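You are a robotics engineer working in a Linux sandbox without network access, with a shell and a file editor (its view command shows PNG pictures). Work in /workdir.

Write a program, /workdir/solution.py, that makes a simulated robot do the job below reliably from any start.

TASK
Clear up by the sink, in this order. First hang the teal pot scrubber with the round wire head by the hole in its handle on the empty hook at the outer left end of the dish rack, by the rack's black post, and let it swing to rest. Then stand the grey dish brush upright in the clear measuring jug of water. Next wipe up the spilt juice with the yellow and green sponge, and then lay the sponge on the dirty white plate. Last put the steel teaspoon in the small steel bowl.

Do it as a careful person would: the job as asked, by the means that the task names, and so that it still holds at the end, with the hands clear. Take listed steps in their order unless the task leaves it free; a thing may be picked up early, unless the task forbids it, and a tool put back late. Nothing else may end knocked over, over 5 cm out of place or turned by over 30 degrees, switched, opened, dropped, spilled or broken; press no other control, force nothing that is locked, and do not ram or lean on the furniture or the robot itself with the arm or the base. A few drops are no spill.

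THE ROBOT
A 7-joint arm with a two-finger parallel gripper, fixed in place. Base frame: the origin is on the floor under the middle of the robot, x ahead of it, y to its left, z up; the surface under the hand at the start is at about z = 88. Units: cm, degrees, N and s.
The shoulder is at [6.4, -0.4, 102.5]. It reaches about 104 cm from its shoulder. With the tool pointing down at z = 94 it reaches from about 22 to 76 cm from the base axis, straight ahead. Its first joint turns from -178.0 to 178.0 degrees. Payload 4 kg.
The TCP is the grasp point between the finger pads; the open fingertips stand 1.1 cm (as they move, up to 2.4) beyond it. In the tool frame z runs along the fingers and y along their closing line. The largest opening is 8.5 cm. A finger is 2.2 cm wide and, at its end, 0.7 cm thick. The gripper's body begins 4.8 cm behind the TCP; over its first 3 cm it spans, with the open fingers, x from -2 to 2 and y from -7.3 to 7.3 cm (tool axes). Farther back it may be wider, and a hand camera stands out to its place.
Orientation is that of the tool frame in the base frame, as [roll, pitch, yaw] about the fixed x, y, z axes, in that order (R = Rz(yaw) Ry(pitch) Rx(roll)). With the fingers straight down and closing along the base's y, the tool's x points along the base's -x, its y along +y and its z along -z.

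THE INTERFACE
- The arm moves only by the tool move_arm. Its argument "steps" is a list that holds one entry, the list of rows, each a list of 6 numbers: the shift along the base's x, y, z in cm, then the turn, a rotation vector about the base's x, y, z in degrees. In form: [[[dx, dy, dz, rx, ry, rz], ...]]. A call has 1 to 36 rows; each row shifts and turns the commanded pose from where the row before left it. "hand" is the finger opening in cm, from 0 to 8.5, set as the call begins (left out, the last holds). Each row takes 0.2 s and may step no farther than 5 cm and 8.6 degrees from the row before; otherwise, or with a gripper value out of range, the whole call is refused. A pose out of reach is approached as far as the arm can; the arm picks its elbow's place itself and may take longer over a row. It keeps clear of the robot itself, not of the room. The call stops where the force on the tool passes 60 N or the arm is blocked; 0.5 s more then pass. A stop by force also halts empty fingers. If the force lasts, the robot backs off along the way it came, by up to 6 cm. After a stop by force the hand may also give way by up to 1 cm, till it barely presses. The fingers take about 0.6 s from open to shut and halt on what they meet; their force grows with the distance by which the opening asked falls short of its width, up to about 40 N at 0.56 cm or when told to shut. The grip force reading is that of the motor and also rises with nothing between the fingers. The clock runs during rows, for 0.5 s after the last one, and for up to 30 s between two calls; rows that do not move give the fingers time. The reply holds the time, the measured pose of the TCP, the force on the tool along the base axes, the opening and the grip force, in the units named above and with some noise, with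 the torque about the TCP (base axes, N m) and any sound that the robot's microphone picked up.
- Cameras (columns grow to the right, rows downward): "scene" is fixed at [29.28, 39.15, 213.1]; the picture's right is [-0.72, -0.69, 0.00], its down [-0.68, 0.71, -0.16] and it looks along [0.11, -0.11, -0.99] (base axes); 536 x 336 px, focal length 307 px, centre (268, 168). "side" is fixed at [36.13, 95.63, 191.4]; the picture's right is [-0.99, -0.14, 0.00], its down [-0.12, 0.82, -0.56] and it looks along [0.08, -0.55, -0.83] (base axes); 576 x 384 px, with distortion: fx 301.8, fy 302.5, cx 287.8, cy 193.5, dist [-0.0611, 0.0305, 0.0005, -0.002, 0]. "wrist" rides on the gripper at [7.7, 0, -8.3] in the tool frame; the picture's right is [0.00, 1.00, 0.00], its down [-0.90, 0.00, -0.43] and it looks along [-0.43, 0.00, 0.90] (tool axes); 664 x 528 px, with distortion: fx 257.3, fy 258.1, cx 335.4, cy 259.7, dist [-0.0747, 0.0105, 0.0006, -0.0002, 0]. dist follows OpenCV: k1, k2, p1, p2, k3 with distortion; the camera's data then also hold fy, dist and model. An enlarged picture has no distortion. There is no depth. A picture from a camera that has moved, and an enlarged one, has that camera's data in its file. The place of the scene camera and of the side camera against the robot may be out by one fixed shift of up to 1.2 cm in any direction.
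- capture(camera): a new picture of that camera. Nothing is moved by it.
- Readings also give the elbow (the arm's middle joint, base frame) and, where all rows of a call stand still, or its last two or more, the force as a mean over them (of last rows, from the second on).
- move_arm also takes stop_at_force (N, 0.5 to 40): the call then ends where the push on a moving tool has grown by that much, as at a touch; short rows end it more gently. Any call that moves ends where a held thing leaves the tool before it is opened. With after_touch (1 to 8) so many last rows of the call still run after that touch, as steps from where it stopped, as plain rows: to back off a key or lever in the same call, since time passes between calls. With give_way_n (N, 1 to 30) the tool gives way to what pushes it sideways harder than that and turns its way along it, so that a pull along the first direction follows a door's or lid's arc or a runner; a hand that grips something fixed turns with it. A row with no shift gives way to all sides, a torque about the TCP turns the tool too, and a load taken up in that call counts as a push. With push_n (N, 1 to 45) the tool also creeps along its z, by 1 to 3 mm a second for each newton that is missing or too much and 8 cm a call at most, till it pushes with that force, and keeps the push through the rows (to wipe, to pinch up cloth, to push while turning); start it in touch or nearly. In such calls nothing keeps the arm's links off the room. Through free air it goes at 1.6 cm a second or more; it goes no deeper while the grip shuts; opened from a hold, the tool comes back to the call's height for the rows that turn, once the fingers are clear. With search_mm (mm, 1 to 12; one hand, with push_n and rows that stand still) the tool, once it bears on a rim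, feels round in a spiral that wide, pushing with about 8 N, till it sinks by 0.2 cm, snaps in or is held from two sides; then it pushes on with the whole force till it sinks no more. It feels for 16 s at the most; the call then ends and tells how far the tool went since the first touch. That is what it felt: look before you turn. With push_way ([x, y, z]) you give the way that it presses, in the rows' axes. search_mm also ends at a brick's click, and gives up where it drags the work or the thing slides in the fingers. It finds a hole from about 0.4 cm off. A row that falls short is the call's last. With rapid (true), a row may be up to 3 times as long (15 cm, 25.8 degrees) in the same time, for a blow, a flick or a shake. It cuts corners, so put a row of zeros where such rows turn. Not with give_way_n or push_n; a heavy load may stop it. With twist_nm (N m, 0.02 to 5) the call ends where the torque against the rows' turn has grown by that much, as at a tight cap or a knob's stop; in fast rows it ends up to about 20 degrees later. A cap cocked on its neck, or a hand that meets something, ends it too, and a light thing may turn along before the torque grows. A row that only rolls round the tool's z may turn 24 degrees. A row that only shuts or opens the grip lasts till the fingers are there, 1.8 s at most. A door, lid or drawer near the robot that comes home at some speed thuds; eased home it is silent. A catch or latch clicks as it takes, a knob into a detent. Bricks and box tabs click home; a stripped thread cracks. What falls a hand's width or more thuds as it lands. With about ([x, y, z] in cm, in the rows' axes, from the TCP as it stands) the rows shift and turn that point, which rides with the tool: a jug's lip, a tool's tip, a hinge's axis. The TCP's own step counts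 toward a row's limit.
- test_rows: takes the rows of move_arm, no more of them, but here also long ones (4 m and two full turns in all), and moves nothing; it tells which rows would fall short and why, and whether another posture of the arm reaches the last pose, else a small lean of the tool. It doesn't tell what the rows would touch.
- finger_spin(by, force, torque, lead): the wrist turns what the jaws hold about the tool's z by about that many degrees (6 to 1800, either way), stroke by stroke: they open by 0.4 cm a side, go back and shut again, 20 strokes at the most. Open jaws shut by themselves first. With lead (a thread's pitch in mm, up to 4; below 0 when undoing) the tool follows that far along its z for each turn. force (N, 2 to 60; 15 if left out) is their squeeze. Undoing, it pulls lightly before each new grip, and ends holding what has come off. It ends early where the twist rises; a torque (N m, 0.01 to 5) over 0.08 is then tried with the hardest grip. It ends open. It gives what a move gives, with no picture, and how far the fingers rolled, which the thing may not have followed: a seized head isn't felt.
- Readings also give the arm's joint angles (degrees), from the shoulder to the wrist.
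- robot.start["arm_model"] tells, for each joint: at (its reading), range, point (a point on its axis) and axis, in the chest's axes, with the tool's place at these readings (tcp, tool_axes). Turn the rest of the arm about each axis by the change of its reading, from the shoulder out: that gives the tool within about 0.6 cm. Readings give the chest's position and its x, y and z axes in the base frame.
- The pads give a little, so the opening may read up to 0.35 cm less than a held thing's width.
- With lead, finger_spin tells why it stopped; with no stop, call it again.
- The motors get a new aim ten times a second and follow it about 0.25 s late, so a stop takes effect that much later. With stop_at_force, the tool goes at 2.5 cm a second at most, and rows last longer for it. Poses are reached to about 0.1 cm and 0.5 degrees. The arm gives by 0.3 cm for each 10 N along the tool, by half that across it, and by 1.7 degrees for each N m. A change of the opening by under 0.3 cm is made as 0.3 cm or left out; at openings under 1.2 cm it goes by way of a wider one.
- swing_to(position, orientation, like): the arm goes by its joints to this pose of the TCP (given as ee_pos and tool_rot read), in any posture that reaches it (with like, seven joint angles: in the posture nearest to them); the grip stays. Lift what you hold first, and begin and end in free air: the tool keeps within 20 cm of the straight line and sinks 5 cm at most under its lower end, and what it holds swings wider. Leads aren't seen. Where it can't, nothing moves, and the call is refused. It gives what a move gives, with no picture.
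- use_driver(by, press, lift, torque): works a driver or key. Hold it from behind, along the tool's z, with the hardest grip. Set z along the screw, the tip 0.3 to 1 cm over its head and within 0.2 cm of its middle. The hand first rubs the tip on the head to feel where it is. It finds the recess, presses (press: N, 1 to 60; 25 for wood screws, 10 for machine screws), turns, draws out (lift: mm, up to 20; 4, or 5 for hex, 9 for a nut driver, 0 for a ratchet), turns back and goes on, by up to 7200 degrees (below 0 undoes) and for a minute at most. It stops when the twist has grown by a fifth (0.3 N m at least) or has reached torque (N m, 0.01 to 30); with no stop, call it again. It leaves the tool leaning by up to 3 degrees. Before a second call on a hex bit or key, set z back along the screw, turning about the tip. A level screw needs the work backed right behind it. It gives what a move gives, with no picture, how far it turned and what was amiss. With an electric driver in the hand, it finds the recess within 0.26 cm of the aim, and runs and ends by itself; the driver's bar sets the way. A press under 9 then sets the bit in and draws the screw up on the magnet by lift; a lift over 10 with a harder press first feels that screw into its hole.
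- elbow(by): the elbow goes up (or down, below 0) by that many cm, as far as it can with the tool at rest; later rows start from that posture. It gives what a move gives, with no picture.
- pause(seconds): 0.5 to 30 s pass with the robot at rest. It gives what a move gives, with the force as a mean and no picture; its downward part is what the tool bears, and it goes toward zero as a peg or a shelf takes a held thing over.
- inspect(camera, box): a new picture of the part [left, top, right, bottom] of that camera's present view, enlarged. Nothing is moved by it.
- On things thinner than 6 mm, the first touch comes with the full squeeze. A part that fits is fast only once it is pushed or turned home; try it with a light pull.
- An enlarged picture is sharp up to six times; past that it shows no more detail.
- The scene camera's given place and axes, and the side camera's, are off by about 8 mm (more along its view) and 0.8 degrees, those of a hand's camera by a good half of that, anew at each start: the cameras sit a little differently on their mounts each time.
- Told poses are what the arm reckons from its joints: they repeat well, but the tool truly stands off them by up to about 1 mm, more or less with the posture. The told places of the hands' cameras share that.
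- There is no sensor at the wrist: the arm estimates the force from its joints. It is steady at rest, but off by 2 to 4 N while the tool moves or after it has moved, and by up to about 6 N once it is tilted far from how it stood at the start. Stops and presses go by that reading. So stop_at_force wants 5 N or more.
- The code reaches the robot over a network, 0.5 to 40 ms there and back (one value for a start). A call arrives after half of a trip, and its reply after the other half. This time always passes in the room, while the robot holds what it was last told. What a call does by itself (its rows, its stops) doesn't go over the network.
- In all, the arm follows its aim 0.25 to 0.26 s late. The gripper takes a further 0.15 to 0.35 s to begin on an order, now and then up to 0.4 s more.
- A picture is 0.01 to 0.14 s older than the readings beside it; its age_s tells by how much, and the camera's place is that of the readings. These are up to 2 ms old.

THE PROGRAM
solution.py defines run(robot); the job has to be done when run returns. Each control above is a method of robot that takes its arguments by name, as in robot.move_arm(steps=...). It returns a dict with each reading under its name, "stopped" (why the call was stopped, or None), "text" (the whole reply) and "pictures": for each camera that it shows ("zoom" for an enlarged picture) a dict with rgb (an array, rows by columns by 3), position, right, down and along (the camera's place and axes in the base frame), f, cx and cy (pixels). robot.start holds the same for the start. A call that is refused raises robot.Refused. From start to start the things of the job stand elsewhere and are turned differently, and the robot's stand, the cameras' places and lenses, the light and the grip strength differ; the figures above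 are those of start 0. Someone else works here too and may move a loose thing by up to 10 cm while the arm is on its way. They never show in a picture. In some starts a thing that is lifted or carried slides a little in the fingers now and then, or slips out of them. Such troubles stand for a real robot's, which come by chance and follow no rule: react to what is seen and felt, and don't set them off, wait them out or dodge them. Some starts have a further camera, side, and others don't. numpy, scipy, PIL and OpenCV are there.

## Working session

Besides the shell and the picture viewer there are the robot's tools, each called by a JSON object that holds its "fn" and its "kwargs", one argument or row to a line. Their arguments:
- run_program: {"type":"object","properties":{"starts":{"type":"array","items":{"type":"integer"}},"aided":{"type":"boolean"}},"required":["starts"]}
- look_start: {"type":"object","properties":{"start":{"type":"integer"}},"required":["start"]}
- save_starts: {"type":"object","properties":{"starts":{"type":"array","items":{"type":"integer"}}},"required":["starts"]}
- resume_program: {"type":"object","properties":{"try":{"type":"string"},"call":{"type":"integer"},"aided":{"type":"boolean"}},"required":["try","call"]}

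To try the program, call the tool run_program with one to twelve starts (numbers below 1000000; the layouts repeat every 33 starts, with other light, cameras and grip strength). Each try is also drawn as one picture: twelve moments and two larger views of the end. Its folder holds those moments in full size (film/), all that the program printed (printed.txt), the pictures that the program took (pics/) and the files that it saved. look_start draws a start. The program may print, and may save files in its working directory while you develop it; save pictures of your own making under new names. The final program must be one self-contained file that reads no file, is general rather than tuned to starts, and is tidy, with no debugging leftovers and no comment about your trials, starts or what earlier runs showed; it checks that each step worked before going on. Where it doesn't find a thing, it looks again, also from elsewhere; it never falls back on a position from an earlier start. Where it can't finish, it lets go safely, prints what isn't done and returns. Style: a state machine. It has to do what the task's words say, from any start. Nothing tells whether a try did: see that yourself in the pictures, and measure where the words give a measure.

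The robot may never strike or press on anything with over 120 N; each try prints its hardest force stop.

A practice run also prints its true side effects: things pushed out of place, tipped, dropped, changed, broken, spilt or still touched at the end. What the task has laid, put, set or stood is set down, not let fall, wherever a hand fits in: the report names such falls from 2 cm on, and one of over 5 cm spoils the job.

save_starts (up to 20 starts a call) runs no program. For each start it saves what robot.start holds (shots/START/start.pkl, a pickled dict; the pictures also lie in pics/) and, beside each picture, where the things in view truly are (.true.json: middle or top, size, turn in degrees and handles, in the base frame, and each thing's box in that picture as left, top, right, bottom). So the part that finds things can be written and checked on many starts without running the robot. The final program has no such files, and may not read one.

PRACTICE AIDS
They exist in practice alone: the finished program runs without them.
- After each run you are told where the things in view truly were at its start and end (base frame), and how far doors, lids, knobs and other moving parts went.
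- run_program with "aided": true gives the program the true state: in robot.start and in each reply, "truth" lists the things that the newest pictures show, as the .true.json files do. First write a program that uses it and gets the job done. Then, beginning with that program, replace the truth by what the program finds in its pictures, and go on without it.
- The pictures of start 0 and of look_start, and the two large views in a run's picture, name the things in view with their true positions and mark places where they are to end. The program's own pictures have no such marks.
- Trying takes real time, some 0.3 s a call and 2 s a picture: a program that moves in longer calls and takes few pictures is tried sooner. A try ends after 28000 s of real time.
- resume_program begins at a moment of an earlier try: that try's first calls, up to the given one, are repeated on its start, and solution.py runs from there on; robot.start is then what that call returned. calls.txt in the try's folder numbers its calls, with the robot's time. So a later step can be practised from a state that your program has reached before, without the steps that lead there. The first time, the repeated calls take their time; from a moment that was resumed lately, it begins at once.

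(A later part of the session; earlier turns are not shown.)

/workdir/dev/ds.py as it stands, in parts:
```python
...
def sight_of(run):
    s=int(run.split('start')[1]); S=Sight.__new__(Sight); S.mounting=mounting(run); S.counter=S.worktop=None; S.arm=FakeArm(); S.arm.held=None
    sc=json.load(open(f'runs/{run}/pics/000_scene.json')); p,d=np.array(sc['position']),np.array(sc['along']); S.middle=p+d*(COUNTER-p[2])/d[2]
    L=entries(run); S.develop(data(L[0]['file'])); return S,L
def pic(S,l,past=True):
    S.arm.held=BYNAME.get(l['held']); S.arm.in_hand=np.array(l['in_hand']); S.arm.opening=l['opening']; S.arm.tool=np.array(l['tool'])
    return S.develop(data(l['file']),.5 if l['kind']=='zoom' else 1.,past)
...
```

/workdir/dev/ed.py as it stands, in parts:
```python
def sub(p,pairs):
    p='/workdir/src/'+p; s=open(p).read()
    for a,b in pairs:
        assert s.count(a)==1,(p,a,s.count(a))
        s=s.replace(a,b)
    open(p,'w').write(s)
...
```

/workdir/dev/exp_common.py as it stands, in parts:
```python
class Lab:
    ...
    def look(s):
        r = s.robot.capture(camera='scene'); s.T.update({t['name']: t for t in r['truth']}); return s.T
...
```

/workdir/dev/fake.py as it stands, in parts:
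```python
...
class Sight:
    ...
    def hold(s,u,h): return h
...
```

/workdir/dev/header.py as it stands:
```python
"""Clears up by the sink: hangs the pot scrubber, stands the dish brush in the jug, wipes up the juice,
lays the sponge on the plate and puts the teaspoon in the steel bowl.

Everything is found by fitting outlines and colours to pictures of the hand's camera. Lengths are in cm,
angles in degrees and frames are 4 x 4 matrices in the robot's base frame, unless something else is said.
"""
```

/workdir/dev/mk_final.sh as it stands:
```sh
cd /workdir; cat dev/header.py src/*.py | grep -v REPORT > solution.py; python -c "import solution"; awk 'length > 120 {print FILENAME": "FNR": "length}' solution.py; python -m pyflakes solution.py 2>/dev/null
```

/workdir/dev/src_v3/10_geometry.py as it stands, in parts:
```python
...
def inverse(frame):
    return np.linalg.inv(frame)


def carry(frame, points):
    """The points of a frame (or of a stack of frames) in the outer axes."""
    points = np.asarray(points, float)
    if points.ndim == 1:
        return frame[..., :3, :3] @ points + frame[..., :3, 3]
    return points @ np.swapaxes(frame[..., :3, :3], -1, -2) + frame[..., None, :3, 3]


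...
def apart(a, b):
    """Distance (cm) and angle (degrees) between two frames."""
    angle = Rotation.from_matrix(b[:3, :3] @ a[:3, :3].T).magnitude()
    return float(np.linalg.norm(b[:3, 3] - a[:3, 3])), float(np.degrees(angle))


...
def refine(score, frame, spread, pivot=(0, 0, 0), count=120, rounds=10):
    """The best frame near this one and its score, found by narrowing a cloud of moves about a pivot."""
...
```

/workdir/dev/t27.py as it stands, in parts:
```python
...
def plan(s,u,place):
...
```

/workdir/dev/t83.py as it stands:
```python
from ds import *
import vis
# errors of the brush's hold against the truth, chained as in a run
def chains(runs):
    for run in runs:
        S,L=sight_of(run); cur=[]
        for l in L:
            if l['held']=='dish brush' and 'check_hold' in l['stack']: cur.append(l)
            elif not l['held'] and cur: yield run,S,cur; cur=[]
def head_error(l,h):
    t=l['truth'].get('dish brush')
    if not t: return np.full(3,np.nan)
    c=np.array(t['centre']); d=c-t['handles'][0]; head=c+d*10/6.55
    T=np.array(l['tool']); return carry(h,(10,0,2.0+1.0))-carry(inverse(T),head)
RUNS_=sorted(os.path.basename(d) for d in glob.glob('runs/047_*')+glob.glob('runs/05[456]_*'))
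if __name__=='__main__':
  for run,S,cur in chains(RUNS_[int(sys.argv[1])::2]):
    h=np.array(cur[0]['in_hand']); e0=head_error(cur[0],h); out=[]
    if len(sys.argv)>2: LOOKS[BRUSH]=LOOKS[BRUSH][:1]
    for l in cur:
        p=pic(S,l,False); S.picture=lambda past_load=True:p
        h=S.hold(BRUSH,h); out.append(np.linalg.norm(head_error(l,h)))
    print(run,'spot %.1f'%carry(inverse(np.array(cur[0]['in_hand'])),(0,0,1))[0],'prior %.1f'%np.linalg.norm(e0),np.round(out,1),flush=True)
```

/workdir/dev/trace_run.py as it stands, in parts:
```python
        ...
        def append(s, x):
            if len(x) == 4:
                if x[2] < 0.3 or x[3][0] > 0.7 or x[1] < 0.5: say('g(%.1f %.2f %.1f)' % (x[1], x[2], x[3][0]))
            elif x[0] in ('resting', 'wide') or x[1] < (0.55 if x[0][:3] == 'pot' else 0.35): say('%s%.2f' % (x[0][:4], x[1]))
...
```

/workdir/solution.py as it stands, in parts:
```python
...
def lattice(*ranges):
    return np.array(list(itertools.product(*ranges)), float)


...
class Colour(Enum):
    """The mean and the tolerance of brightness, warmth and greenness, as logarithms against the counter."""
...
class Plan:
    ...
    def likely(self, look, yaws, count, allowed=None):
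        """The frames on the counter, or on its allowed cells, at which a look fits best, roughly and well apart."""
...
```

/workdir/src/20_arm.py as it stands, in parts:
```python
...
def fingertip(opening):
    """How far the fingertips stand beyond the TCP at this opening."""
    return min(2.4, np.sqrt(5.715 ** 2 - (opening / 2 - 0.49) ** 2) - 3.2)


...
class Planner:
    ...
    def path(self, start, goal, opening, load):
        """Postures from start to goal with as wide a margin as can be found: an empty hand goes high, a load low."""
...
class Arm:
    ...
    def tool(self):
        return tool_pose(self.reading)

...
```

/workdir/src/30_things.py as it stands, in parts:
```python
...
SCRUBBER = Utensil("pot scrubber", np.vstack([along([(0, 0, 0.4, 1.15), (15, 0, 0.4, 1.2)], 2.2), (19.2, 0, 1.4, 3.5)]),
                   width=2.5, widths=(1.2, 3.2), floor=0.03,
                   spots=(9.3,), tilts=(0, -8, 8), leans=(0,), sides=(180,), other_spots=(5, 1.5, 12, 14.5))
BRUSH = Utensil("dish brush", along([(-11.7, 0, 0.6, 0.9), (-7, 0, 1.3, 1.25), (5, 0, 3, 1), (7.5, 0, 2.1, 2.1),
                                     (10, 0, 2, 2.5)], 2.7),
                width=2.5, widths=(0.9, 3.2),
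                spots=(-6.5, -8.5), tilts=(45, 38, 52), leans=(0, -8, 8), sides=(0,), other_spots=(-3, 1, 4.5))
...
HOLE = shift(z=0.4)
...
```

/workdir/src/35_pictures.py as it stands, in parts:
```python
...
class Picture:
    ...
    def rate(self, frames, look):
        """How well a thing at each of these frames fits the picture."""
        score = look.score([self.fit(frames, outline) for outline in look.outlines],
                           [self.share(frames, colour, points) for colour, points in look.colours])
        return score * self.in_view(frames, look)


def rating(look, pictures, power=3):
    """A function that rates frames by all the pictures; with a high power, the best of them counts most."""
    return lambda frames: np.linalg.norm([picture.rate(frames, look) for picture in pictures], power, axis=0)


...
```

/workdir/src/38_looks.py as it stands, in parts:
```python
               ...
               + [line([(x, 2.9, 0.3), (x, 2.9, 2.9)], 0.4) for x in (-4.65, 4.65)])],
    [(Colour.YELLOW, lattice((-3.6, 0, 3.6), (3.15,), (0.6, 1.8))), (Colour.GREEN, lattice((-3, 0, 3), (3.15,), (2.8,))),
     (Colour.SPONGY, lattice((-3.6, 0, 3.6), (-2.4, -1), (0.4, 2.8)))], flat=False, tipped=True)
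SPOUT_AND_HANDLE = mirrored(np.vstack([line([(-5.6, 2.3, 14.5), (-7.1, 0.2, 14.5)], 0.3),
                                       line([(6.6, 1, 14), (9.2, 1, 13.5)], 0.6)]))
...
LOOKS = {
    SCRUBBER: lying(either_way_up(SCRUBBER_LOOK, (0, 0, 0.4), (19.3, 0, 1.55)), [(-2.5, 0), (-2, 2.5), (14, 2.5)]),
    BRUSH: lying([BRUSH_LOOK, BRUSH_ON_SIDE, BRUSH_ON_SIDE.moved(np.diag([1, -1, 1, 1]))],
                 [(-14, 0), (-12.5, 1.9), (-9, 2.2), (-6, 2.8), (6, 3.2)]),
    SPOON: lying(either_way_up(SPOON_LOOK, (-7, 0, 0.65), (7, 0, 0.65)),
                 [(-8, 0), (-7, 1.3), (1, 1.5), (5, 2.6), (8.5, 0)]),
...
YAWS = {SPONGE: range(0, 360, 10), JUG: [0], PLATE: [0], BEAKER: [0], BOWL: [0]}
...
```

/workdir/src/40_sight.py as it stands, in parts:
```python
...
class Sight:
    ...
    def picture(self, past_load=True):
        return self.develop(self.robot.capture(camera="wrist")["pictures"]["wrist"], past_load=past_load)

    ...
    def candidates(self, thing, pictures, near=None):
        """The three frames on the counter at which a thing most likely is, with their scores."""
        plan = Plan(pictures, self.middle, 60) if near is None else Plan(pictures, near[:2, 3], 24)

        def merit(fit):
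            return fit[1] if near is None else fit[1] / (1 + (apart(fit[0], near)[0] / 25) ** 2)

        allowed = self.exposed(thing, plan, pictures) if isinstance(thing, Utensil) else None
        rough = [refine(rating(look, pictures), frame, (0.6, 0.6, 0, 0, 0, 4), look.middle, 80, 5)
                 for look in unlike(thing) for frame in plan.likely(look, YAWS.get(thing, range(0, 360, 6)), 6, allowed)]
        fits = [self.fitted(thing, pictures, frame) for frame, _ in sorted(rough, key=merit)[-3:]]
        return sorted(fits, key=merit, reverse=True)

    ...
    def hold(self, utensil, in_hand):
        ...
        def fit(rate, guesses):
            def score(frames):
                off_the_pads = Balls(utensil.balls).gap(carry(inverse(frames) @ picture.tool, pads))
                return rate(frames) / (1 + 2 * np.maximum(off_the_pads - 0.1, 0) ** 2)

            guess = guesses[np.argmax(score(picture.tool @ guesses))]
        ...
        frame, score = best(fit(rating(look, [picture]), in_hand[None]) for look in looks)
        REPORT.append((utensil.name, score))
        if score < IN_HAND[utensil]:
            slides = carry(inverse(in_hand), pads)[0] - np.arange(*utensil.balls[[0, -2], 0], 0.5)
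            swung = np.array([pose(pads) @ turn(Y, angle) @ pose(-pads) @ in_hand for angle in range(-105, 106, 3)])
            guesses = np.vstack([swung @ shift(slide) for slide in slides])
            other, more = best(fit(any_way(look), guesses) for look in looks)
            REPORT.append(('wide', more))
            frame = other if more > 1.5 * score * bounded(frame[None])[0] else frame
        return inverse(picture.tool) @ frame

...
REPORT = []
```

```bash
cd /workdir; cat src/20_arm.py
```

```text
# ---------------------------------------------------------------- the arm and its surroundings

DOWN = pose(axes=np.diag([1.0, -1.0, -1.0]))
CAMERA = pose((7.7, 0, -8.3), np.column_stack([(0, 1, 0), (-0.9028, 0, -0.4301), (-0.4301, 0, 0.9028)]))
WIDE_OPEN = 8.5
PAD_BALLS = 6
LEVER = np.array([2, 2, 1.5, 1.5, 0.8, 1.0, 0.4])


def fingertip(opening):
    """How far the fingertips stand beyond the TCP at this opening."""
    return min(2.4, np.sqrt(5.715 ** 2 - (opening / 2 - 0.49) ** 2) - 3.2)


def pad_corners(opening):
    return lattice((-1.1, 1.1), (-opening / 2 - 0.7, opening / 2 + 0.7), (fingertip(opening),))


def hand_balls(opening):
    """Balls (x, y, z, radius) in the tool frame that cover the hand; the pads come first."""
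    half, tip = opening / 2, fingertip(opening)
    paired = [(0.5, half + 0.4, tip - 0.7, 0.7), (-0.5, half + 0.4, tip - 0.7, 0.7),
              (0, half + 0.6, tip - 2.4, 1.2), (0, half + 1.5, tip - 4.8, 1.7),
              (0, 3 + 0.31 * opening, tip / 2 - 5.8, 1.8), (0, 4.4 + 0.12 * opening, -6.8, 2.0), (5.3, 2.6, -16, 2.6)]
    single = [(0, 0, -7.5, 3.4), (0, 0, -11.5, 4.2), (0, 0, -16, 4.3), (0, 0, -21, 4.3), (0, 0, -26, 5.5),
              (0, 0, -31, 6.5), (8.2, 0, -9.4, 2.2), (5, 0, -9.5, 1.8)]
    return np.array([(x, side * y, z, r) for x, y, z, r in paired for side in (1, -1)] + single)


class Kinematics:
    """The arm's joints, in radians; every method takes a stack of postures or poses."""

    def __init__(self, start):
        model = start["arm_model"]
        chest = pose(start["chest position"], np.array(start["chest axes"]).T)
        self.zero = np.radians(model["at"])
        self.low, self.high = (np.radians(model["range"]) + np.radians([5, -5])).T
        self.points = carry(chest, model["point"])
        self.axes = unit(np.array(model["axis"]) @ chest[:3, :3].T)
        self.tool = tool_pose(start)
        self.shoulder = self.points[1]
        self.upper, self.fore, self.hand = np.linalg.norm(
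            np.diff([*self.points[[1, 3, 5]], self.tool[:3, 3]], axis=0), axis=1)

    def forward(self, postures):
        """The tool's frames, and a point and the axis of each joint."""
        count = len(postures)
        moved = np.tile(np.eye(4), (count, 1, 1))
        points, axes = np.empty((2, count, 7, 3))
        for joint, (point, axis) in enumerate(zip(self.points, self.axes)):
            points[:, joint], axes[:, joint] = carry(moved, point), moved[:, :3, :3] @ axis
            angle = (postures[:, joint] - self.zero[joint])[:, None, None]
            cross = np.cross(np.eye(3), axis)
            step = np.tile(np.eye(4), (count, 1, 1))
            step[:, :3, :3] += np.sin(angle) * cross + (1 - np.cos(angle)) * (cross @ cross)
            step[:, :3, 3] = point - step[:, :3, :3] @ point
            moved = moved @ step
        return moved @ self.tool, points, axes

    def track(self, frames, postures, rounds=25):
        """The postures near the given ones that reach the frames, and which of them do."""
        for _ in range(rounds):
            tools, points, axes = self.forward(postures)
            swing = Rotation.from_matrix(frames[:, :3, :3] @ np.swapaxes(tools[:, :3, :3], 1, 2)).as_rotvec()
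            miss = np.hstack([(frames[:, :3, 3] - tools[:, :3, 3]) / 30, swing])
            reached = np.abs(miss).max(axis=1) < 2e-3
            if reached.all():
                break
            rates = np.concatenate([np.cross(axes, tools[:, None, :3, 3] - points) / 30, axes], axis=2)
            pull = np.linalg.solve(np.swapaxes(rates, 1, 2) @ rates + 1e-3 * np.eye(6), miss[..., None])
            step = (rates @ pull)[..., 0]
            step /= np.maximum(1, np.abs(step).max(axis=1, keepdims=True) / 0.3)
            postures = np.clip(postures + step, self.low, self.high)
        return postures, reached

    def solve(self, frames, bend):
        """Postures with the elbow up and the wrist bent to the given side (1 or -1)."""
        reach = frames[:, :3, 3] - self.hand * frames[:, :3, 2] - self.shoulder
        span = np.clip(np.linalg.norm(reach, axis=1), 25, self.upper + self.fore - 0.2)
        postures = np.zeros((len(frames), 7))
        postures[:, 0] = np.arctan2(reach[:, 1], reach[:, 0])
        postures[:, 1] = (np.arctan2(np.hypot(reach[:, 0], reach[:, 1]), reach[:, 2])
                          - np.arccos((self.upper ** 2 + span ** 2 - self.fore ** 2) / (2 * self.upper * span)))
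        postures[:, 3] = np.arccos((span ** 2 - self.upper ** 2 - self.fore ** 2) / (2 * self.upper * self.fore))

        def angle(axis, a, b):
            return np.arctan2(np.sum(axis * np.cross(a, b), axis=1), np.sum(a * b, axis=1))

        tools, _, axes = self.forward(postures)
        hinge = bend * unit(np.cross(tools[:, :3, 2], frames[:, :3, 2]))
        postures[:, 4] = angle(axes[:, 4], axes[:, 5], hinge)
        postures[:, 5] = angle(hinge, tools[:, :3, 2], frames[:, :3, 2])
        tools, _, axes = self.forward(postures)
        postures[:, 6] = angle(axes[:, 6], tools[:, :3, 0], frames[:, :3, 0])
        return self.track(frames, np.clip(postures, self.low, self.high))


def beyond(a, b):
    """The distance from a corner, below 0 inside it, given the distances beyond its two faces."""
    return np.sqrt(np.maximum(a, 0) ** 2 + np.maximum(b, 0) ** 2) + np.minimum(np.maximum(a, b), 0)


@dataclass
class Block:
    """An upright prism with rounded corners, or only its wall."""
    frame: np.ndarray
    half: tuple
    radius: float
    bottom: float
    top: float
    hollow: bool = False

    def gap(self, points):
        (cos, sin), x, y = self.frame[:2, 0], points[..., 0] - self.frame[0, 3], points[..., 1] - self.frame[1, 3]
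        side = beyond(np.abs(cos * x + sin * y) - self.half[0], np.abs(cos * y - sin * x) - self.half[1]) - self.radius
        if self.hollow:
            side = np.abs(side)
        return beyond(side, np.maximum(self.bottom - points[..., 2], points[..., 2] - self.top))


def box(frame, xs, ys, zs):
    middle = frame @ shift(np.mean(xs), np.mean(ys))
    return Block(middle, (np.ptp(xs) / 2, np.ptp(ys) / 2), 0.0, *zs)


@dataclass
class Balls:
    balls: np.ndarray

    def gap(self, points):
        gaps = cdist(self.balls[:, :3], points.reshape(-1, 3)) - self.balls[:, 3:]
        return gaps.min(axis=0).reshape(points.shape[:-1])


@dataclass
class Several:
    parts: tuple

    def gap(self, points):
        return np.min([part.gap(points) for part in self.parts], axis=0)


class Planner:
    """Finds postures and paths that keep the arm, and what it holds, off the obstacles."""

    def __init__(self, kinematics):
        self.kinematics = kinematics
        self.obstacles = {"counter": box(pose(), (-300, 300), (-300, 300), (0, COUNTER)),
                          "mast": Block(shift(-3, 18), (0, 0), 3.0, 0, 150),
                          "mast head": Block(shift(0, 17), (5, 5), 2.0, 150, 160)}
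        self.random = np.random.default_rng(0)
        self.risk = None

    def clearance(self, postures, opening, load=(), touching=()):
        """The least gap of each posture. Pads and load may come up to what is named in touching."""
        tools, joints, _ = self.kinematics.forward(postures)
        balls = np.vstack([np.reshape(load, (-1, 4)), hand_balls(opening)])
        points = carry(tools, balls[:, :3])
        shoulder, elbow, wrist = joints[:, 1:2], joints[:, 3:4], joints[:, 5:6]
        share = np.clip(np.sum((points - shoulder) * (elbow - shoulder), axis=2) / self.kinematics.upper ** 2, 0, 1)
        own = np.linalg.norm(points - shoulder - share[..., None] * (elbow - shoulder), axis=2) - 6.5
        column = Block(pose(self.kinematics.points[0]), (0, 0), 6.0, 0, self.kinematics.shoulder[2])
        least = (np.minimum(own, column.gap(points)) - balls[:, 3]).min(axis=1)
        links = [elbow + t * (wrist - elbow) for t in (0, 0.3, 0.55, 0.8)] + [shoulder + 0.7 * (elbow - shoulder)]
        points = np.concatenate([points, *links], axis=1)
        radii = np.r_[balls[:, 3], 7.5, 5.5, 4.8, 5.5, 6.0]
        for name, obstacle in self.obstacles.items():
            first = len(load) + PAD_BALLS if name in touching else 0
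            least = np.minimum(least, (obstacle.gap(points[:, first:]) - radii[first:]).min(axis=1))
        return least

    def rate(self, ways, near, opening, load=(), touching=()):
        """The first posture and the cost of each way (a row of tool frames); infinite where it is barred."""
        ways = np.asarray(ways)
        firsts, costs = np.zeros((len(ways), 7)), np.full(len(ways), np.inf)
        for bend in (1, -1):
            first, able = self.kinematics.solve(ways[:, 0], bend)
            alive = np.flatnonzero(able)
            postures, gap, cost = first[alive], np.inf, 0.25 * np.abs(first[alive] - near).max(axis=1)
            for step in range(ways.shape[1]):
                if not len(alive):
                    break
                onward, able = self.kinematics.track(ways[alive, step], postures, 12)
                cost += np.maximum(np.abs(onward - postures).max(axis=1) - 0.9, 0) + self.strain(onward) / 2
                gap = np.minimum(gap, self.clearance(onward, opening, load, touching))
                able &= gap > -0.4
                alive, postures, gap, cost = alive[able], onward[able], gap[able], cost[able]
            cost = cost + 0.15 * np.maximum(3.5 - gap, 0) ** 2
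            better = cost < costs[alive]
            firsts[alive[better]], costs[alive[better]] = first[alive[better]], cost[better]
        return firsts, costs

    def strain(self, postures):
        """A cost for nearness to the joints' ends and for an elbow that is swung aside."""
        slack = np.minimum(postures - self.kinematics.low, self.kinematics.high - postures)
        return np.sum(np.maximum(1 - slack / 0.2, 0) ** 2, axis=1) + 0.3 * postures[:, 2] ** 2

    def path(self, start, goal, opening, load):
        """Postures from start to goal with as wide a margin as can be found: an empty hand goes high, a load low."""
        ends = np.array([start, goal])
        at_ends = self.clearance(ends, opening, load) - 0.4

        def slack(postures):
            """By how much postures keep the margin, which narrows toward a cramped end."""
            away = np.maximum(np.linalg.norm((postures[:, None] - ends) * LEVER, axis=2) - 0.1, 0)
            needed = np.maximum(at_ends + margin * away, np.minimum(at_ends + 8 * away, 0)).min(axis=1)
            return self.clearance(postures, opening, load) - np.minimum(needed, margin)

        def advance(a, b):
            """The postures from a toward b, as far as they keep the margin, and whether that is all the way."""
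            postures = np.linspace(a, b, int(np.abs(b - a).max() / 0.04) + 2)[1:]
            good = slack(postures) >= 0
            return postures[np.logical_and.accumulate(good)], good.all()

        def toll(postures):
            tools = self.kinematics.forward(postures)[0]
            risk = (self.risk(carry(tools, load[:, :3])).mean(axis=1) if len(load)
                    else np.maximum(COUNTER + 25 - tools[:, 2, 3], 0) / 30)
            return (0.25 + risk) ** 2 + 3 * np.maximum(0.4 - slack(postures), 0) ** 2 + 0.3 * self.strain(postures)

        def routes():
            if np.linalg.norm((goal - start) * LEVER) < 1.1:
                yield ends
            yield self.ease(self.by_hub(ends, toll), toll)
            route = ends if advance(start, goal)[1] else self.grow(ends, self.scatter(ends, count // 2), advance)
            if route is not None:
                route = self.shorten(route, advance)
                yield self.ease(route, toll)
                yield route

        for margin, count in ((3.0, 200), (2.0, 400), (1.0, 800)):
            for found in routes():
                if slack(along(found, 0.04)).min() > -0.15 * margin:
                    return found[1:]
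        raise Trouble("no clear path")

    def by_hub(self, ends, toll):
        """The cheapest of some routes with one corner, at which the tool is already turned as at the end."""
        first, last = self.kinematics.forward(ends)[0]
        places = between(first, last, 0.4)[:3, 3] + self.random.normal(0, 10, (80, 3))
        hubs = self.kinematics.track(np.array([pose(place, last[:3, :3]) for place in places]),
                                     np.tile(ends[1], (len(places), 1)), 10)[0]
        hubs = np.vstack([hubs, ends.mean(axis=0)])
        legs = np.linspace(hubs[:, None], ends, 8, endpoint=False)
        tolls = np.sqrt(toll(legs.reshape(-1, 7))).reshape(legs.shape[:3]).mean(axis=0)
        cheapest = np.argmin(np.sum(tolls * np.linalg.norm(hubs[:, None] - ends, axis=2), axis=1))
        return [ends[0], hubs[cheapest], ends[1]]

    @staticmethod
    def shorten(route, advance):
        """Cuts the corners of a route, to and fro."""
        for _ in range(4):
            rest, route = along(route, 0.15, LEVER)[::-1], []
            while len(rest) > 1:
                route.append(rest[0])
                rest = rest[next(i for i in range(len(rest) - 1, 0, -1) if i == 1 or advance(rest[0], rest[i])[1]):]
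            route.append(rest[0])
        return route

    def ease(self, route, toll):
        """Bends a route so that the toll of its postures, weighed by its steps, comes to the least."""
        corners = along(route, 0.9)
        if len(corners) < 3:
            return corners
        mix = along(np.eye(len(corners)), 0.2)

        def total(inner):
            corners[1:-1] = inner.reshape(-1, 7)
            postures = mix @ corners
            tolls = toll((postures[:, None] + 0.01 * np.eye(8, 7)).reshape(-1, 7)).reshape(-1, 8)
            here, steps = tolls[:, 7:], np.diff(postures, axis=0, prepend=postures[:1], append=postures[-1:])
            weights = np.convolve(np.sum(steps ** 2, axis=1), (1, 1), "valid")[:, None]
            rises = weights * (tolls[:, :7] - here) / 0.01
            rises -= 2 * np.diff(steps * np.convolve(here[:, 0], (1, 1))[:, None], axis=0)
            return np.sum(weights * here), (mix.T @ rises)[1:-1].ravel()

        limits = list(zip(self.kinematics.low, self.kinematics.high)) * (len(corners) - 2)
        found = optimize.minimize(total, corners[1:-1].flatten(), jac=True, bounds=limits, options={"maxfun": 70})
        corners[1:-1] = found.x.reshape(-1, 7)
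        return corners

    def scatter(self, ends, count):
        """Random postures: with the tool drawn back from either end, and between such."""
        tools, random = self.kinematics.forward(ends)[0], self.random
        frames = [shift(*random.normal(0, 6, 3)) @ backed(tools[i % 2], *random.uniform(0, 20, 2))
                  @ turn(random.normal(size=3), 15) for i in range(count)]
        near = self.kinematics.track(np.array(frames), np.tile(ends, (count // 2, 1)), 10)[0]
        a, b = near[random.integers(count, size=(2, count))]
        spread = random.uniform(0.1, 1, (count, 1)) * (0.7, 0.35, 0.15, 0.6, 0.5, 0.5, 0.6)
        mixed = a + random.random((count, 1)) * (b - a) + random.normal(0, spread)
        return random.permutation(np.vstack([near, np.clip(mixed, self.kinematics.low, self.kinematics.high)]))

    @staticmethod
    def grow(ends, aims, advance):
        """Grows a tree of postures from each end toward the aims, and returns a route once they meet."""
        trees = [[[end]] for end in ends]
        for count, aim in enumerate(aims):
            routes = {}
            for side in (count % 2, 1 - count % 2):
                tips = np.array([route[-1] for route in trees[side]])
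                route = trees[side][int(np.argmin(np.linalg.norm((tips - aim) * LEVER, axis=1)))]
                postures, whole = advance(route[-1], aim)
                if not len(postures):
                    break
                aim = postures[-1 if whole else len(postures) * 2 // 3]
                routes[side] = route + [aim]
                trees[side].append(routes[side])
            else:
                if whole:
                    return routes[0] + routes[1][-2::-1]
        return None


def backed(frames, distance, rise=0.0):
    """Tool frames drawn back along the fingers, and raised."""
    return shift(z=rise) @ frames @ shift(z=-distance)


def tool_pose(reading):
    return pose(reading["ee_pos"], Rotation.from_euler("xyz", reading["tool_rot"], degrees=True).as_matrix())


class Arm:
    """Moves the real arm, keeps its latest readings and knows what it holds."""

    def __init__(self, robot):
        self.robot, self.reading = robot, robot.start
        self.kinematics = Kinematics(robot.start)
        self.planner = Planner(self.kinematics)
        self.held, self.in_hand, self.lost_at = None, pose(), None

    @property
    def tool(self):
        return tool_pose(self.reading)

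    @property
    def posture(self):
        return np.radians(self.reading["joint angles"])

    @property
    def opening(self):
        return float(np.clip(self.reading["grip_width"], 0, WIDE_OPEN))

    @property
    def load(self):
        return self.held.balls_in(self.in_hand) if self.held else ()

    def note(self, reading):
        """Keeps a reply, and tells whether the move was stopped."""
        self.reading = reading
        if self.held and not self.held.is_held(reading):
            name, self.held = self.held.name, None
            self.lost_at = shift(*(self.tool @ self.in_hand)[:2, 3], COUNTER)
            raise Trouble(f"the {name} slipped out of the fingers")
        return bool(reading["stopped"])

    def pause(self, seconds):
        self.note(self.robot.pause(seconds=seconds))

    def fingers(self, opening):
        self.note(self.robot.move_arm(steps=[[[0.0] * 6]], hand=float(opening)))

    def glide(self, *frames, step=2.5, **options):
        """Goes on straight lines through the frames, and tells whether it was stopped on the way."""
        rows, last = [], self.tool
        for frame in frames:
            distance, angle = apart(last, frame)
            count = int(max(distance / step, angle / (2 * step))) + 1
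            swing = Rotation.from_matrix(frame[:3, :3] @ last[:3, :3].T).as_rotvec(degrees=True)
            rows += [(np.r_[frame[:3, 3] - last[:3, 3], swing] / count).tolist()] * count
            last = frame
        return any(self.note(self.robot.move_arm(steps=[rows[first:first + 36]], **options))
                   for first in range(0, len(rows), 36))

    def go(self, *frames, **options):
        """Glides where nothing is to be touched."""
        if self.glide(*frames, **options):
            raise Trouble(f"the arm was stopped: {self.reading['stopped']}")
        if apart(self.tool, frames[-1])[0] > 1.0:
            raise Trouble("the arm fell short of its goal")

    def route(self, goal):
        """Postures, at most 45 degrees apart, that lead to this one and clear all known obstacles."""
        corners = [self.posture, *self.planner.path(self.posture, goal, self.opening, self.load)]
        return [posture for a, b in zip(corners, corners[1:])
                for posture in np.linspace(a, b, int(np.abs(b - a).max() / np.radians(45)) + 2)[1:]]

    def swing(self, posture):
        frames = self.kinematics.forward(np.linspace(self.posture, posture, 7)[1:])[0]
        try:
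            stopped = self.note(self.robot.swing_to(
                position=frames[-1, :3, 3].tolist(), like=np.degrees(posture).tolist(),
                orientation=Rotation.from_matrix(frames[-1, :3, :3]).as_euler("xyz", degrees=True).tolist()))
        except self.robot.Refused:
            stopped = self.glide(*frames)
        if stopped:
            raise Trouble(f"the arm was stopped: {self.reading['stopped']}")
```

```bash
cd /workdir/dev; export OMP_NUM_THREADS=1 OPENBLAS_NUM_THREADS=1; cat > t84.py <<'E'
from t83 import *
# for each picture: score of the true-ish (prior at chain start) vs. found
for run,S,cur in chains(['056_start125','047_start136','047_start142']):
    h0=np.array(cur[0]['in_hand']); h=h0
    print(run,'spot %.1f'%carry(inverse(h0),(0,0,1))[0])
    for l in cur:
        p=pic(S,l,False); S.picture=lambda past_load=True:p
        REPORT.clear(); h1=S.hold(BRUSH,h0)
        pads=Z*(fingertip(S.arm.opening)-1)
        still=max(refine(rating(look.alone,[p]),p.tool@h0,(0.7,0.1,0.3,5,1.5,2),carry(inverse(h0),pads),500,14)[1] for look in LOOKS[BRUSH])
        print('  ',l['call'],'err %.1f'%np.linalg.norm(head_error(l,h1)),'angle %.0f'%apart(h0,h1)[1],'still %.2f'%still,[(a,round(b,2)) for a,b in REPORT],flush=True)
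E
python t84.py
```

```text
056_start125 spot -5.9
   127 err 10.0 angle 30 still 0.34 [('dish brush', 0.37)]
   130 err 7.1 angle 24 still 0.34 [('dish brush', 0.35)]
   132 err 8.0 angle 28 still 0.36 [('dish brush', 0.37)]
   134 err 6.9 angle 27 still 0.36 [('dish brush', 0.38)]
   136 err 2.5 angle 16 still 0.37 [('dish brush', 0.39)]
   139 err 3.7 angle 12 still 0.33 [('dish brush', 0.36)]
   141 err 6.2 angle 21 still 0.27 [('dish brush', 0.29)]
   144 err 1.3 angle 4 still 0.35 [('dish brush', 0.36)]
   146 err 2.1 angle 8 still 0.36 [('dish brush', 0.39)]
   149 err 1.9 angle 10 still 0.41 [('dish brush', 0.41)]
056_start125 spot -9.4
   177 err 0.3 angle 2 still 0.51 [('dish brush', 0.51)]
   179 err 0.6 angle 2 still 0.41 [('dish brush', 0.41)]
   181 err 0.5 angle 2 still 0.40 [('dish brush', 0.4)]
   183 err 0.6 angle 2 still 0.37 [('dish brush', 0.37)]
   186 err 5.3 angle 20 still 0.32 [('dish brush', 0.34)]
   188 err 0.7 angle 2 still 0.39 [('dish brush', 0.38)]
   190 err 3.2 angle 9 still 0.34 [('dish brush', 0.34)]
   192 err 1.0 angle 8 still 0.40 [('dish brush', 0.4)]
   194 err 2.3 angle 9 still 0.34 [('dish brush', 0.37)]
   195 err 2.4 angle 11 still 0.35 [('dish brush', 0.36)]
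   198 err 0.7 angle 2 still 0.27 [('dish brush', 0.26)]
   200 err 0.6 angle 1 still 0.32 [('dish brush', 0.32)]
   203 err 0.4 angle 2 still 0.28 [('dish brush', 0.28)]
   205 err 4.2 angle 15 still 0.34 [('dish brush', 0.35)]
   207 err 4.0 angle 13 still 0.34 [('dish brush', 0.33)]
   209 err 3.2 angle 10 still 0.36 [('dish brush', 0.34)]
   214 err 3.9 angle 8 still 0.35 [('dish brush', 0.37)]
   216 err 0.7 angle 5 still 0.26 [('dish brush', 0.26)]
   218 err 0.2 angle 6 still 0.26 [('dish brush', 0.26)]
   221 err 0.3 angle 5 still 0.39 [('dish brush', 0.39)]
   223 err 0.5 angle 6 still 0.38 [('dish brush', 0.4)]
   225 err 0.5 angle 6 still 0.42 [('dish brush', 0.42)]
   228 err 0.5 angle 6 still 0.39 [('dish brush', 0.4)]
   230 err 0.4 angle 5 still 0.37 [('dish brush', 0.38)]
   232 err 0.6 angle 4 still 0.34 [('dish brush', 0.37)]
056_start125 spot -7.0
   249 err 0.6 angle 4 still 0.49 [('dish brush', 0.5)]
   252 err 0.8 angle 4 still 0.35 [('dish brush', 0.35)]
   254 err 0.6 angle 4 still 0.28 [('dish brush', 0.28)]
   256 err 1.1 angle 4 still 0.30 [('dish brush', 0.3)]
   258 err 1.1 angle 3 still 0.30 [('dish brush', 0.31)]
   260 err 0.6 angle 2 still 0.37 [('dish brush', 0.37)]
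   262 err 0.7 angle 3 still 0.34 [('dish brush', 0.34)]
047_start136 spot -9.5
   114 err 0.7 angle 18 still 0.53 [('dish brush', 0.66)]
   116 err 0.7 angle 18 still 0.47 [('dish brush', 0.58)]
   119 err 0.6 angle 19 still 0.33 [('dish brush', 0.49)]
   121 err 0.6 angle 18 still 0.35 [('dish brush', 0.46)]
   123 err 0.6 angle 18 still 0.32 [('dish brush', 0.46)]
047_start142 spot -7.0
   97 err 0.4 angle 3 still 0.61 [('dish brush', 0.62)]
047_start142 spot -7.0
   119 err 2.0 angle 13 still 0.57 [('dish brush', 0.56)]
   121 err 1.6 angle 21 still 0.56 [('dish brush', 0.6)]
   124 err 2.7 angle 10 still 0.70 [('dish brush', 0.71)]
   128 err 1.7 angle 6 still 0.58 [('dish brush', 0.58)]
   130 err 1.3 angle 23 still 0.53 [('dish brush', 0.5)]
   132 err 2.0 angle 11 still 0.56 [('dish brush', 0.55)]
   135 err 1.7 angle 6 still 0.62 [('dish brush', 0.64)]
   137 err 0.6 angle 12 still 0.53 [('dish brush', 0.54)]
   139 err 1.5 angle 16 still 0.64 [('dish brush', 0.62)]
   141 err 1.0 angle 25 still 0.54 [('dish brush', 0.6)]
```

```bash
cd /workdir/dev; export OMP_NUM_THREADS=1 OPENBLAS_NUM_THREADS=1; cat ed.py; cat > /tmp/e1.py <<'E'
import sys; sys.path.insert(0,'/workdir/dev')
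from ed import *
sub('40_sight.py','''                return rate(frames) / (1 + 2 * np.maximum(off_the_pads - 0.1, 0) ** 2)
''','''                swing = np.linalg.norm(frames[:, :3, 0] - (picture.tool @ in_hand)[:3, 0], axis=1)
                return rate(frames) / (1 + 2 * np.maximum(off_the_pads - 0.1, 0) ** 2 + np.minimum(swing, 0.15))
''')
sub('40_sight.py','more > 1.5 * score','more > 1.35 * score')
E
python /tmp/e1.py; head -20 vis.py; cat t56.py t58.py
```

```text
def sub(p,pairs):
    p='/workdir/src/'+p; s=open(p).read()
    for a,b in pairs:
        assert s.count(a)==1,(p,a,s.count(a))
        s=s.replace(a,b)
    open(p,'w').write(s)
def cut(p,a,b,new):
    p='/workdir/src/'+p; s=open(p).read(); i=s.index(a); j=s.index(b,i) if b else len(s)
    open(p,'w').write(s[:i]+new+s[j:])
import sys,glob,json,pickle,os
sys.path.insert(0,'/workdir/dev')
os.chdir('/workdir')
_src=''.join(open(f).read() for f in sorted(glob.glob('src/*.py')))
exec(compile(_src,'all','exec'),globals())
def data(f):
    f=f.replace('.png','').replace('.json','')
    c=json.load(open(f+'.json')); c={k:(np.array(v) if isinstance(v,list) else v) for k,v in c.items()}
    c['rgb']=cv2.imread(f+'.png')[...,::-1].copy(); return c
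def shot(s): return data(glob.glob(f'shots/{s}/pics/*wrist.png')[0])
def canvas(p,sc=2,gamma=0.7):
    im=(255*np.clip((np.exp(p.light)-16)/255,0,1)**gamma).astype(np.uint8)[...,::-1]
    return cv2.resize(np.ascontiguousarray(im),None,fx=sc,fy=sc,interpolation=cv2.INTER_CUBIC)
def draw(im,p,frame,outline,sc=2,col=(0,0,255)):
    P=carry(frame,outline[:,:3])
    if outline.shape[1]>3:
        D=outline[:,3:6]@frame[:3,:3].T; P=P+outline[:,6:]*unit(np.cross(D,P-p.place))
    for u,v in p.project(P): cv2.circle(im,(int(round(((u+.5)*sc-.5)*16)),int(round(((v+.5)*sc-.5)*16))),16,col,-1,cv2.LINE_AA,4)
def grid(ims,n,out='view/a.png'):
    H=max(i.shape[0] for i in ims); W=max(i.shape[1] for i in ims)
# t56.py run name... : true places of things over a run, and calls with high force
import json,sys,numpy as np
run=sys.argv[1]; L=json.load(open(f'/workdir/runs/{run}/log2.json')); last={}
T=json.load(open(f'/workdir/runs/{run}/trail.json')); moved={t['call'] for t in T}
for l in L:
    for n in sys.argv[2:]:
        t=l['truth'].get(n)
        if t and (t['centre'],t.get('yaw'))!=last.get(n): last[n]=(t['centre'],t.get('yaw')); print(round(l['clock']),l['stack'][:3],n,t['centre'],t.get('yaw'),t.get('tilt'))
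print([(t['call'],t['name'],np.round(t['f']).tolist()) for t in T if 'f' in t and np.linalg.norm(t['f'])>9])
# t58.py run t0 t1: hold estimates
from ds import *
run=sys.argv[1]; S,L=sight_of(run); ims=[]; last=None
for l,n in zip(L,L[1:]):
    if l['stack'][0]=='hold' and float(sys.argv[2])<=l['clock']<=float(sys.argv[3]) and n['held']:
        H=np.array(n['in_hand']); T=np.array(l['tool']); u=BYNAME[l['held']]; t=l['truth'].get(l['held'])
        d=inverse(np.array(l['in_hand']))@H
        print(round(l['clock']),l['stack'][3:5],T[:3,3].round(1),Rotation.from_matrix(T[:3,:3]).as_euler('xyz',degrees=True).round(),'change',Rotation.from_matrix(d[:3,:3]).as_rotvec(degrees=True).round(),d[:3,3].round(1),'true centre in thing',t and carry(inverse(T@H),t['centre']).round(1))
        p=pic(S,l,False); im=canvas(p,1,.8)
        for o in LOOKS[u][0].outlines: draw(im,p,T@H,o,1)
        ims.append(label(im[:400,200:470].copy(),round(l['clock'])))
grid(ims[:12],6)Traceback (most recent call last):
  File "/tmp/e1.py", line 3, in <module>
    sub('40_sight.py','''                return rate(frames) / (1 + 2 * np.maximum(off_the_pads - 0.1, 0) ** 2)
    ~~~^^^^^^^^^^^^^^^^^^^^^^^^^^^^^^^^^^^^^^^^^^^^^^^^^^^^^^^^^^^^^^^^^^^^^^^^^^^^^^^^^^^^^^^^^^^^^^^^^^^^^^^^
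    ''','''                swing = np.linalg.norm(frames[:, :3, 0] - (picture.tool @ in_hand)[:3, 0], axis=1)
    ^^^^^^^^^^^^^^^^^^^^^^^^^^^^^^^^^^^^^^^^^^^^^^^^^^^^^^^^^^^^^^^^^^^^^^^^^^^^^^^^^^^^^^^^^^^^^^^^^^^^^^^^^
                    return rate(frames) / (1 + 2 * np.maximum(off_the_pads - 0.1, 0) ** 2 + np.minimum(swing, 0.15))
                    ^^^^^^^^^^^^^^^^^^^^^^^^^^^^^^^^^^^^^^^^^^^^^^^^^^^^^^^^^^^^^^^^^^^^^^^^^^^^^^^^^^^^^^^^^^^^^^^^
    ''')
    ^^^^
TypeError: sub() takes 2 positional arguments but 3 were given
```

```bash
cd /workdir/dev; export OMP_NUM_THREADS=1 OPENBLAS_NUM_THREADS=1; cat > /tmp/e1.py <<'E'
import sys; sys.path.insert(0,'/workdir/dev')
from ed import *
sub('40_sight.py',[('''                return rate(frames) / (1 + 2 * np.maximum(off_the_pads - 0.1, 0) ** 2)
''','''                swing = np.sum((frames[:, :3, 0] - (picture.tool @ in_hand)[:3, 0]) ** 2, axis=1)
                return rate(frames) / (1 + 2 * np.maximum(off_the_pads - 0.1, 0) ** 2 + np.minimum(8 * swing, 0.15))
'''),('more > 1.5 * score','more > 1.35 * score')])
E
python /tmp/e1.py;  (python t83.py 0 > /tmp/t83_0.txt 2>&1 & python t83.py 1 > /tmp/t83_1.txt 2>&1; wait); cat /tmp/t83_0.txt /tmp/t83_1.txt
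```

```text
047_start136 spot -9.5 prior 6.4 [0.6 0.7 0.6 0.6 0.7]
047_start138 spot 1.0 prior 0.2 [0.7 0.9 0.9 0.7 0.7 0.8 0.8 1.4]
047_start138 spot -7.0 prior 0.9 [0.6 0.9 1.2 1.7 1.1]
047_start140 spot -6.9 prior 0.2 [1.  1.1 1.  0.7 0.7 0.7 1. ]
047_start142 spot -7.0 prior 1.0 [1.2]
047_start142 spot -7.0 prior 2.0 [2.  1.6 1.2 0.9 1.  2.  1.9 1.9 2.  1.7]
047_start144 spot -6.9 prior 0.2 [1.  1.3 0.9 1.  0.6 1. ]
047_start146 spot -7.0 prior 0.6 [0.8 1.9 0.6 0.9 0.7 1.1 0.3]
054_start125 spot -5.0 prior 0.7 [0.7 0.8 1.1 0.9 1.2]
054_start125 spot -7.1 prior 0.3 [1.1 1.  0.6 1.6 0.7 0.5]
056_start125 spot -5.9 prior 0.6 [0.8 0.7 1.4 1.3 1.1 1.1 1.  1.  1.2 1. ]
056_start125 spot -9.4 prior 0.3 [0.3 0.6 0.5 0.6 0.6 0.7 0.2 1.  0.6 0.7 0.5 0.6 0.5 0.6 0.3 0.3 0.7 0.7 0.5 0.3 0.5 0.4 0.5 0.6 0.7]
056_start125 spot -7.0 prior 0.4 [0.6 0.6 0.7 1.1 1.  0.7 0.7]
047_start137 spot -7.0 prior 0.7 [1.5 0.7 1.3 0.7 0.9 0.7 0.8]
047_start139 spot -7.0 prior 0.8 [1.3 0.7 0.7 0.8 1.1 0.9 1. ]
047_start141 spot -7.0 prior 0.3 [0.5 0.2 0.5 0.4 0.4 0.7 0.8]
047_start143 spot -7.0 prior 0.5 [0.7 0.4 0.6 0.9 0.4 0.5 0.5 0.6 0.5]
047_start145 spot -9.3 prior 0.6 [0.7 0.3 0.7 0.7 0.8 0.5 0.8]
047_start147 spot -7.0 prior 0.4 [0.7 0.6 0.9 1.1 0.5 0.8]
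054_start133 spot -7.0 prior 0.6 [1.  1.1 0.7 0.7 0.7 1.1]
055_start133 spot -7.0 prior 0.7 [0.9 1.1 1.1 1.5 1.3 1.1]
056_start133 spot 5.5 prior 0.5 [1.1 1.4]
056_start133 spot -7.0 prior 0.6 [0.9 1.  0.8 1.  1.  1.1 0.9 0.9 0.9 1. ]
```

```bash
cd /workdir/dev; export OMP_NUM_THREADS=1 OPENBLAS_NUM_THREADS=1; cat > t85.py <<'E'
from ds import *
# scrubber holds: new estimate against the logged one, at the hole
runs=sorted(os.path.basename(d) for d in glob.glob('runs/047_*')+glob.glob('runs/04[2-6]_*'))
for run in runs[int(sys.argv[1])::2]:
    try: S,L=sight_of(run)
    except Exception as e: continue
    out=[]
    for l,n in zip(L,L[1:]):
        if l['stack'][0]=='hold' and l['held']=='pot scrubber' and n['held']:
            p=pic(S,l,False); S.picture=lambda past_load=True:p
            h=S.hold(SCRUBBER,np.array(l['in_hand'])); H=np.array(n['in_hand'])
            out.append((np.linalg.norm(carry(h,HOLE[:3,3])-carry(H,HOLE[:3,3])),np.linalg.norm(carry(np.array(l['in_hand']),HOLE[:3,3])-carry(H,HOLE[:3,3]))))
    out=np.array(out)
    if len(out): print(run,len(out),'diff max %.2f'%out[:,0].max(),'last %.2f'%out[-1,0],'largest real change %.2f'%out[:,1].max(),flush=True)
E
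(timeout 500 python t85.py 0 > /tmp/t83_0.txt 2>&1 & timeout 500 python t85.py 1 > /tmp/t83_1.txt 2>&1; wait); cat /tmp/t83_0.txt /tmp/t83_1.txt
```

```text
047_start137 7 diff max 0.79 last 0.00 largest real change 1.03
047_start139 7 diff max 0.31 last 0.03 largest real change 0.54
047_start141 8 diff max 0.24 last 0.24 largest real change 0.35
047_start143 5 diff max 0.13 last 0.07 largest real change 0.58
047_start145 7 diff max 0.32 last 0.16 largest real change 0.47
047_start147 7 diff max 0.93 last 0.05 largest real change 0.87
045_start126 13 diff max 0.66 last 0.01 largest real change 0.82
047_start136 6 diff max 0.10 last 0.02 largest real change 0.65
047_start138 5 diff max 0.14 last 0.02 largest real change 0.25
047_start140 5 diff max 0.12 last 0.05 largest real change 0.61
047_start142 5 diff max 0.07 last 0.02 largest real change 0.71
047_start144 8 diff max 0.11 last 0.03 largest real change 0.31
047_start146 7 diff max 0.05 last 0.03 largest real change 0.49
```

```bash
cd /workdir/dev; export OMP_NUM_THREADS=1 OPENBLAS_NUM_THREADS=1; (timeout 560 python fake.py none 0 "range(0,33,2)" > /tmp/f0.txt 2>&1 & timeout 560 python fake.py none 0 "range(1,33,2)" > /tmp/f1.txt 2>&1; wait); cat /tmp/f0.txt /tmp/f1.txt | cut -c1-200
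```

```text
4 0 SHIFT dish brush | 
6 0 SHIFT dish brush | 
26 0 SHIFT dish brush | 
1 0 SHIFT dish brush | 
21 0 SHIFT dish brush | 
```

```bash
cd /workdir; sh dev/mk_final.sh; python dev/lint.py | grep -v "unused method Job"; wc -l solution.py; grep -n "REPORT\|print(" solution.py
```

```text
solution.py: 1089: 121
solution.py: 1274: 121
unused top: []
unused attrs []
['                print(f"{state.name.lower()}: {trouble}")', '            print(f"not done: {step.words}")']
1937 solution.py
1452:                print(f"{state.name.lower()}: {trouble}")
1459:            print(f"not done: {step.words}")
```

```bash
cd /workdir; sed -n '1089p;1274p' solution.py; cat > /tmp/e1.py <<'E'
import sys; sys.path.insert(0,'/workdir/dev')
from ed import *
sub('38_looks.py',[('''    [(Colour.YELLOW, lattice((-3.6, 0, 3.6), (3.15,), (0.6, 1.8))), (Colour.GREEN, lattice((-3, 0, 3), (3.15,), (2.8,))),
''','''    [(Colour.YELLOW, lattice((-3.6, 0, 3.6), (3.15,), (0.6, 1.8))),
     (Colour.GREEN, lattice((-3, 0, 3), (3.15,), (2.8,))),
''')])
sub('40_sight.py',[('''        rough = [refine(rating(look, pictures), frame, (0.6, 0.6, 0, 0, 0, 4), look.middle, 80, 5)
                 for look in unlike(thing) for frame in plan.likely(look, YAWS.get(thing, range(0, 360, 6)), 6, allowed)]
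''','''        yaws = YAWS.get(thing, range(0, 360, 6))
        rough = [refine(rating(look, pictures), frame, (0.6, 0.6, 0, 0, 0, 4), look.middle, 80, 5)
                 for look in unlike(thing) for frame in plan.likely(look, yaws, 6, allowed)]
''')])
E
python /tmp/e1.py; sh dev/mk_final.sh; python dev/lint.py | grep -v "unused method Job"; cp solution.py dev/final_v4.py; sh dev/mk_dev.sh; tail -60 solution.py
```

```text
    [(Colour.YELLOW, lattice((-3.6, 0, 3.6), (3.15,), (0.6, 1.8))), (Colour.GREEN, lattice((-3, 0, 3), (3.15,), (2.8,))),
                 for look in unlike(thing) for frame in plan.likely(look, YAWS.get(thing, range(0, 360, 6)), 6, allowed)]
unused top: []
unused attrs []
['                print(f"{state.name.lower()}: {trouble}")', '            print(f"not done: {step.words}")']
        def persistent_load(s, i): return spy if i == 'robot' else None if i == 'none' else STEPS[int(i[4:])] if i[:4] == 'step' else globals()[i[4:]] if i[:4] == 'type' else THINGS[i]
    first = State.SURVEY
    if RESUME:
        job, name, known0 = U(__import__('gzip').open('/workdir/runs/%s/state_%d.pkl' % RESUME)).load(); first = State[name.upper()]; job.arm.reading = robot.start; Spy.calls = RESUME[1]; known.update(known0)
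        for o in (job, job.sight, job.arm):
            for k in [k for k in vars(o) if hasattr(type(o), k)]: delattr(o, k)
        job.survey = lambda: first
        if job.arm.held: job.planner.risk = job.clutter.risk(tuple(job.planner.obstacles.values()))
    else:
        if 'START' in globals(): Spy.start = pickle.load(open(START, 'rb'))
        job = Job(spy); job.arm.reading = robot.start
    job.sight.lens.light = job.sight.lens.edges = None
    def keep(name):
        if name in ('drag', 'topple', 'pick', 'hang', 'stand', 'wipe', 'lay', 'put', 'shift', 'recover', 'check') and not RESUME:
            with __import__('gzip').open('state_%d.pkl' % Spy.calls, 'wb', 1) as f: P(f).dump((job, name, known))
    if 'EXPERIMENT' in globals(): EXPERIMENT(job, known, say)
    def flush():
        if line: print(' '.join(line)); line.clear()
    for st in State:
        name = st.name.lower()
        if hasattr(job, name):
            def wrap_(f, name=name):
                def g():
                    say('%s@%d' % (name.upper(), Spy.calls)); keep(name)
                    try: return f()
                    except Exception: flush(); raise
                return g
            setattr(job, name, wrap_(getattr(job, name)))
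    class Report(list):
        def append(s, x):
            if len(x) == 4:
                if x[2] < 0.3 or x[3][0] > 0.7 or x[1] < 0.5: say('g(%.1f %.2f %.1f)' % (x[1], x[2], x[3][0]))
            elif x[0] in ('resting', 'wide') or x[1] < (0.55 if x[0][:3] == 'pot' else 0.35): say('%s%.2f' % (x[0][:4], x[1]))
    globals()['REPORT'] = Report()
    def error(thing, frame):
        t = known.get(NAMES.get(thing.name, thing.name))
        if t is None: return ''
        c = carry(frame, {SCRUBBER: (10.65, 0, 0), JUG: (1.4, 0, 0)}.get(thing, (0, 0, 0)))
        e = np.linalg.norm(c[:2] - t['centre'][:2]); a = wrap(heading(frame[:3, 0]) - t['yaw'] - 90 * (thing is SCRUBBER)) if thing in (SCRUBBER, BRUSH, SPOON, JUG) else 0
        return '%s!%.1f,%.0f' % (thing.name.split()[-1], e, a) if e > 1.0 or abs(a) > 6 else ''
    for name in ('search', 'locate'):
        def wrap2(f):
            def g(thing, *a):
                frame = f(thing, *a); t = thing.name.split()[-1] + '?' if frame is None else error(thing, frame)
                if t: say(t)
                return frame
            return g
        setattr(job.sight, name, wrap2(getattr(job.sight, name)))
    hold = job.sight.hold
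    def held(u, h):
        n = hold(u, h); d, a = apart(inverse(h), inverse(n))
        if d > 0.8 or a > 6: say('slid(%.1f,%.0f)' % (d, a))
        return n
    job.sight.hold = held
    t = time.process_time()
    try: job.run()
    finally:
        b = known.get('dish brush')
        if b: say('tilt %s' % b.get('tilt'))
        say('clock %.0f cpu %.0f' % (job.arm.reading['clock'], time.process_time() - t)); flush(); json.dump(log, open('log2.json', 'w')); json.dump(trail, open('trail.json', 'w'))
```

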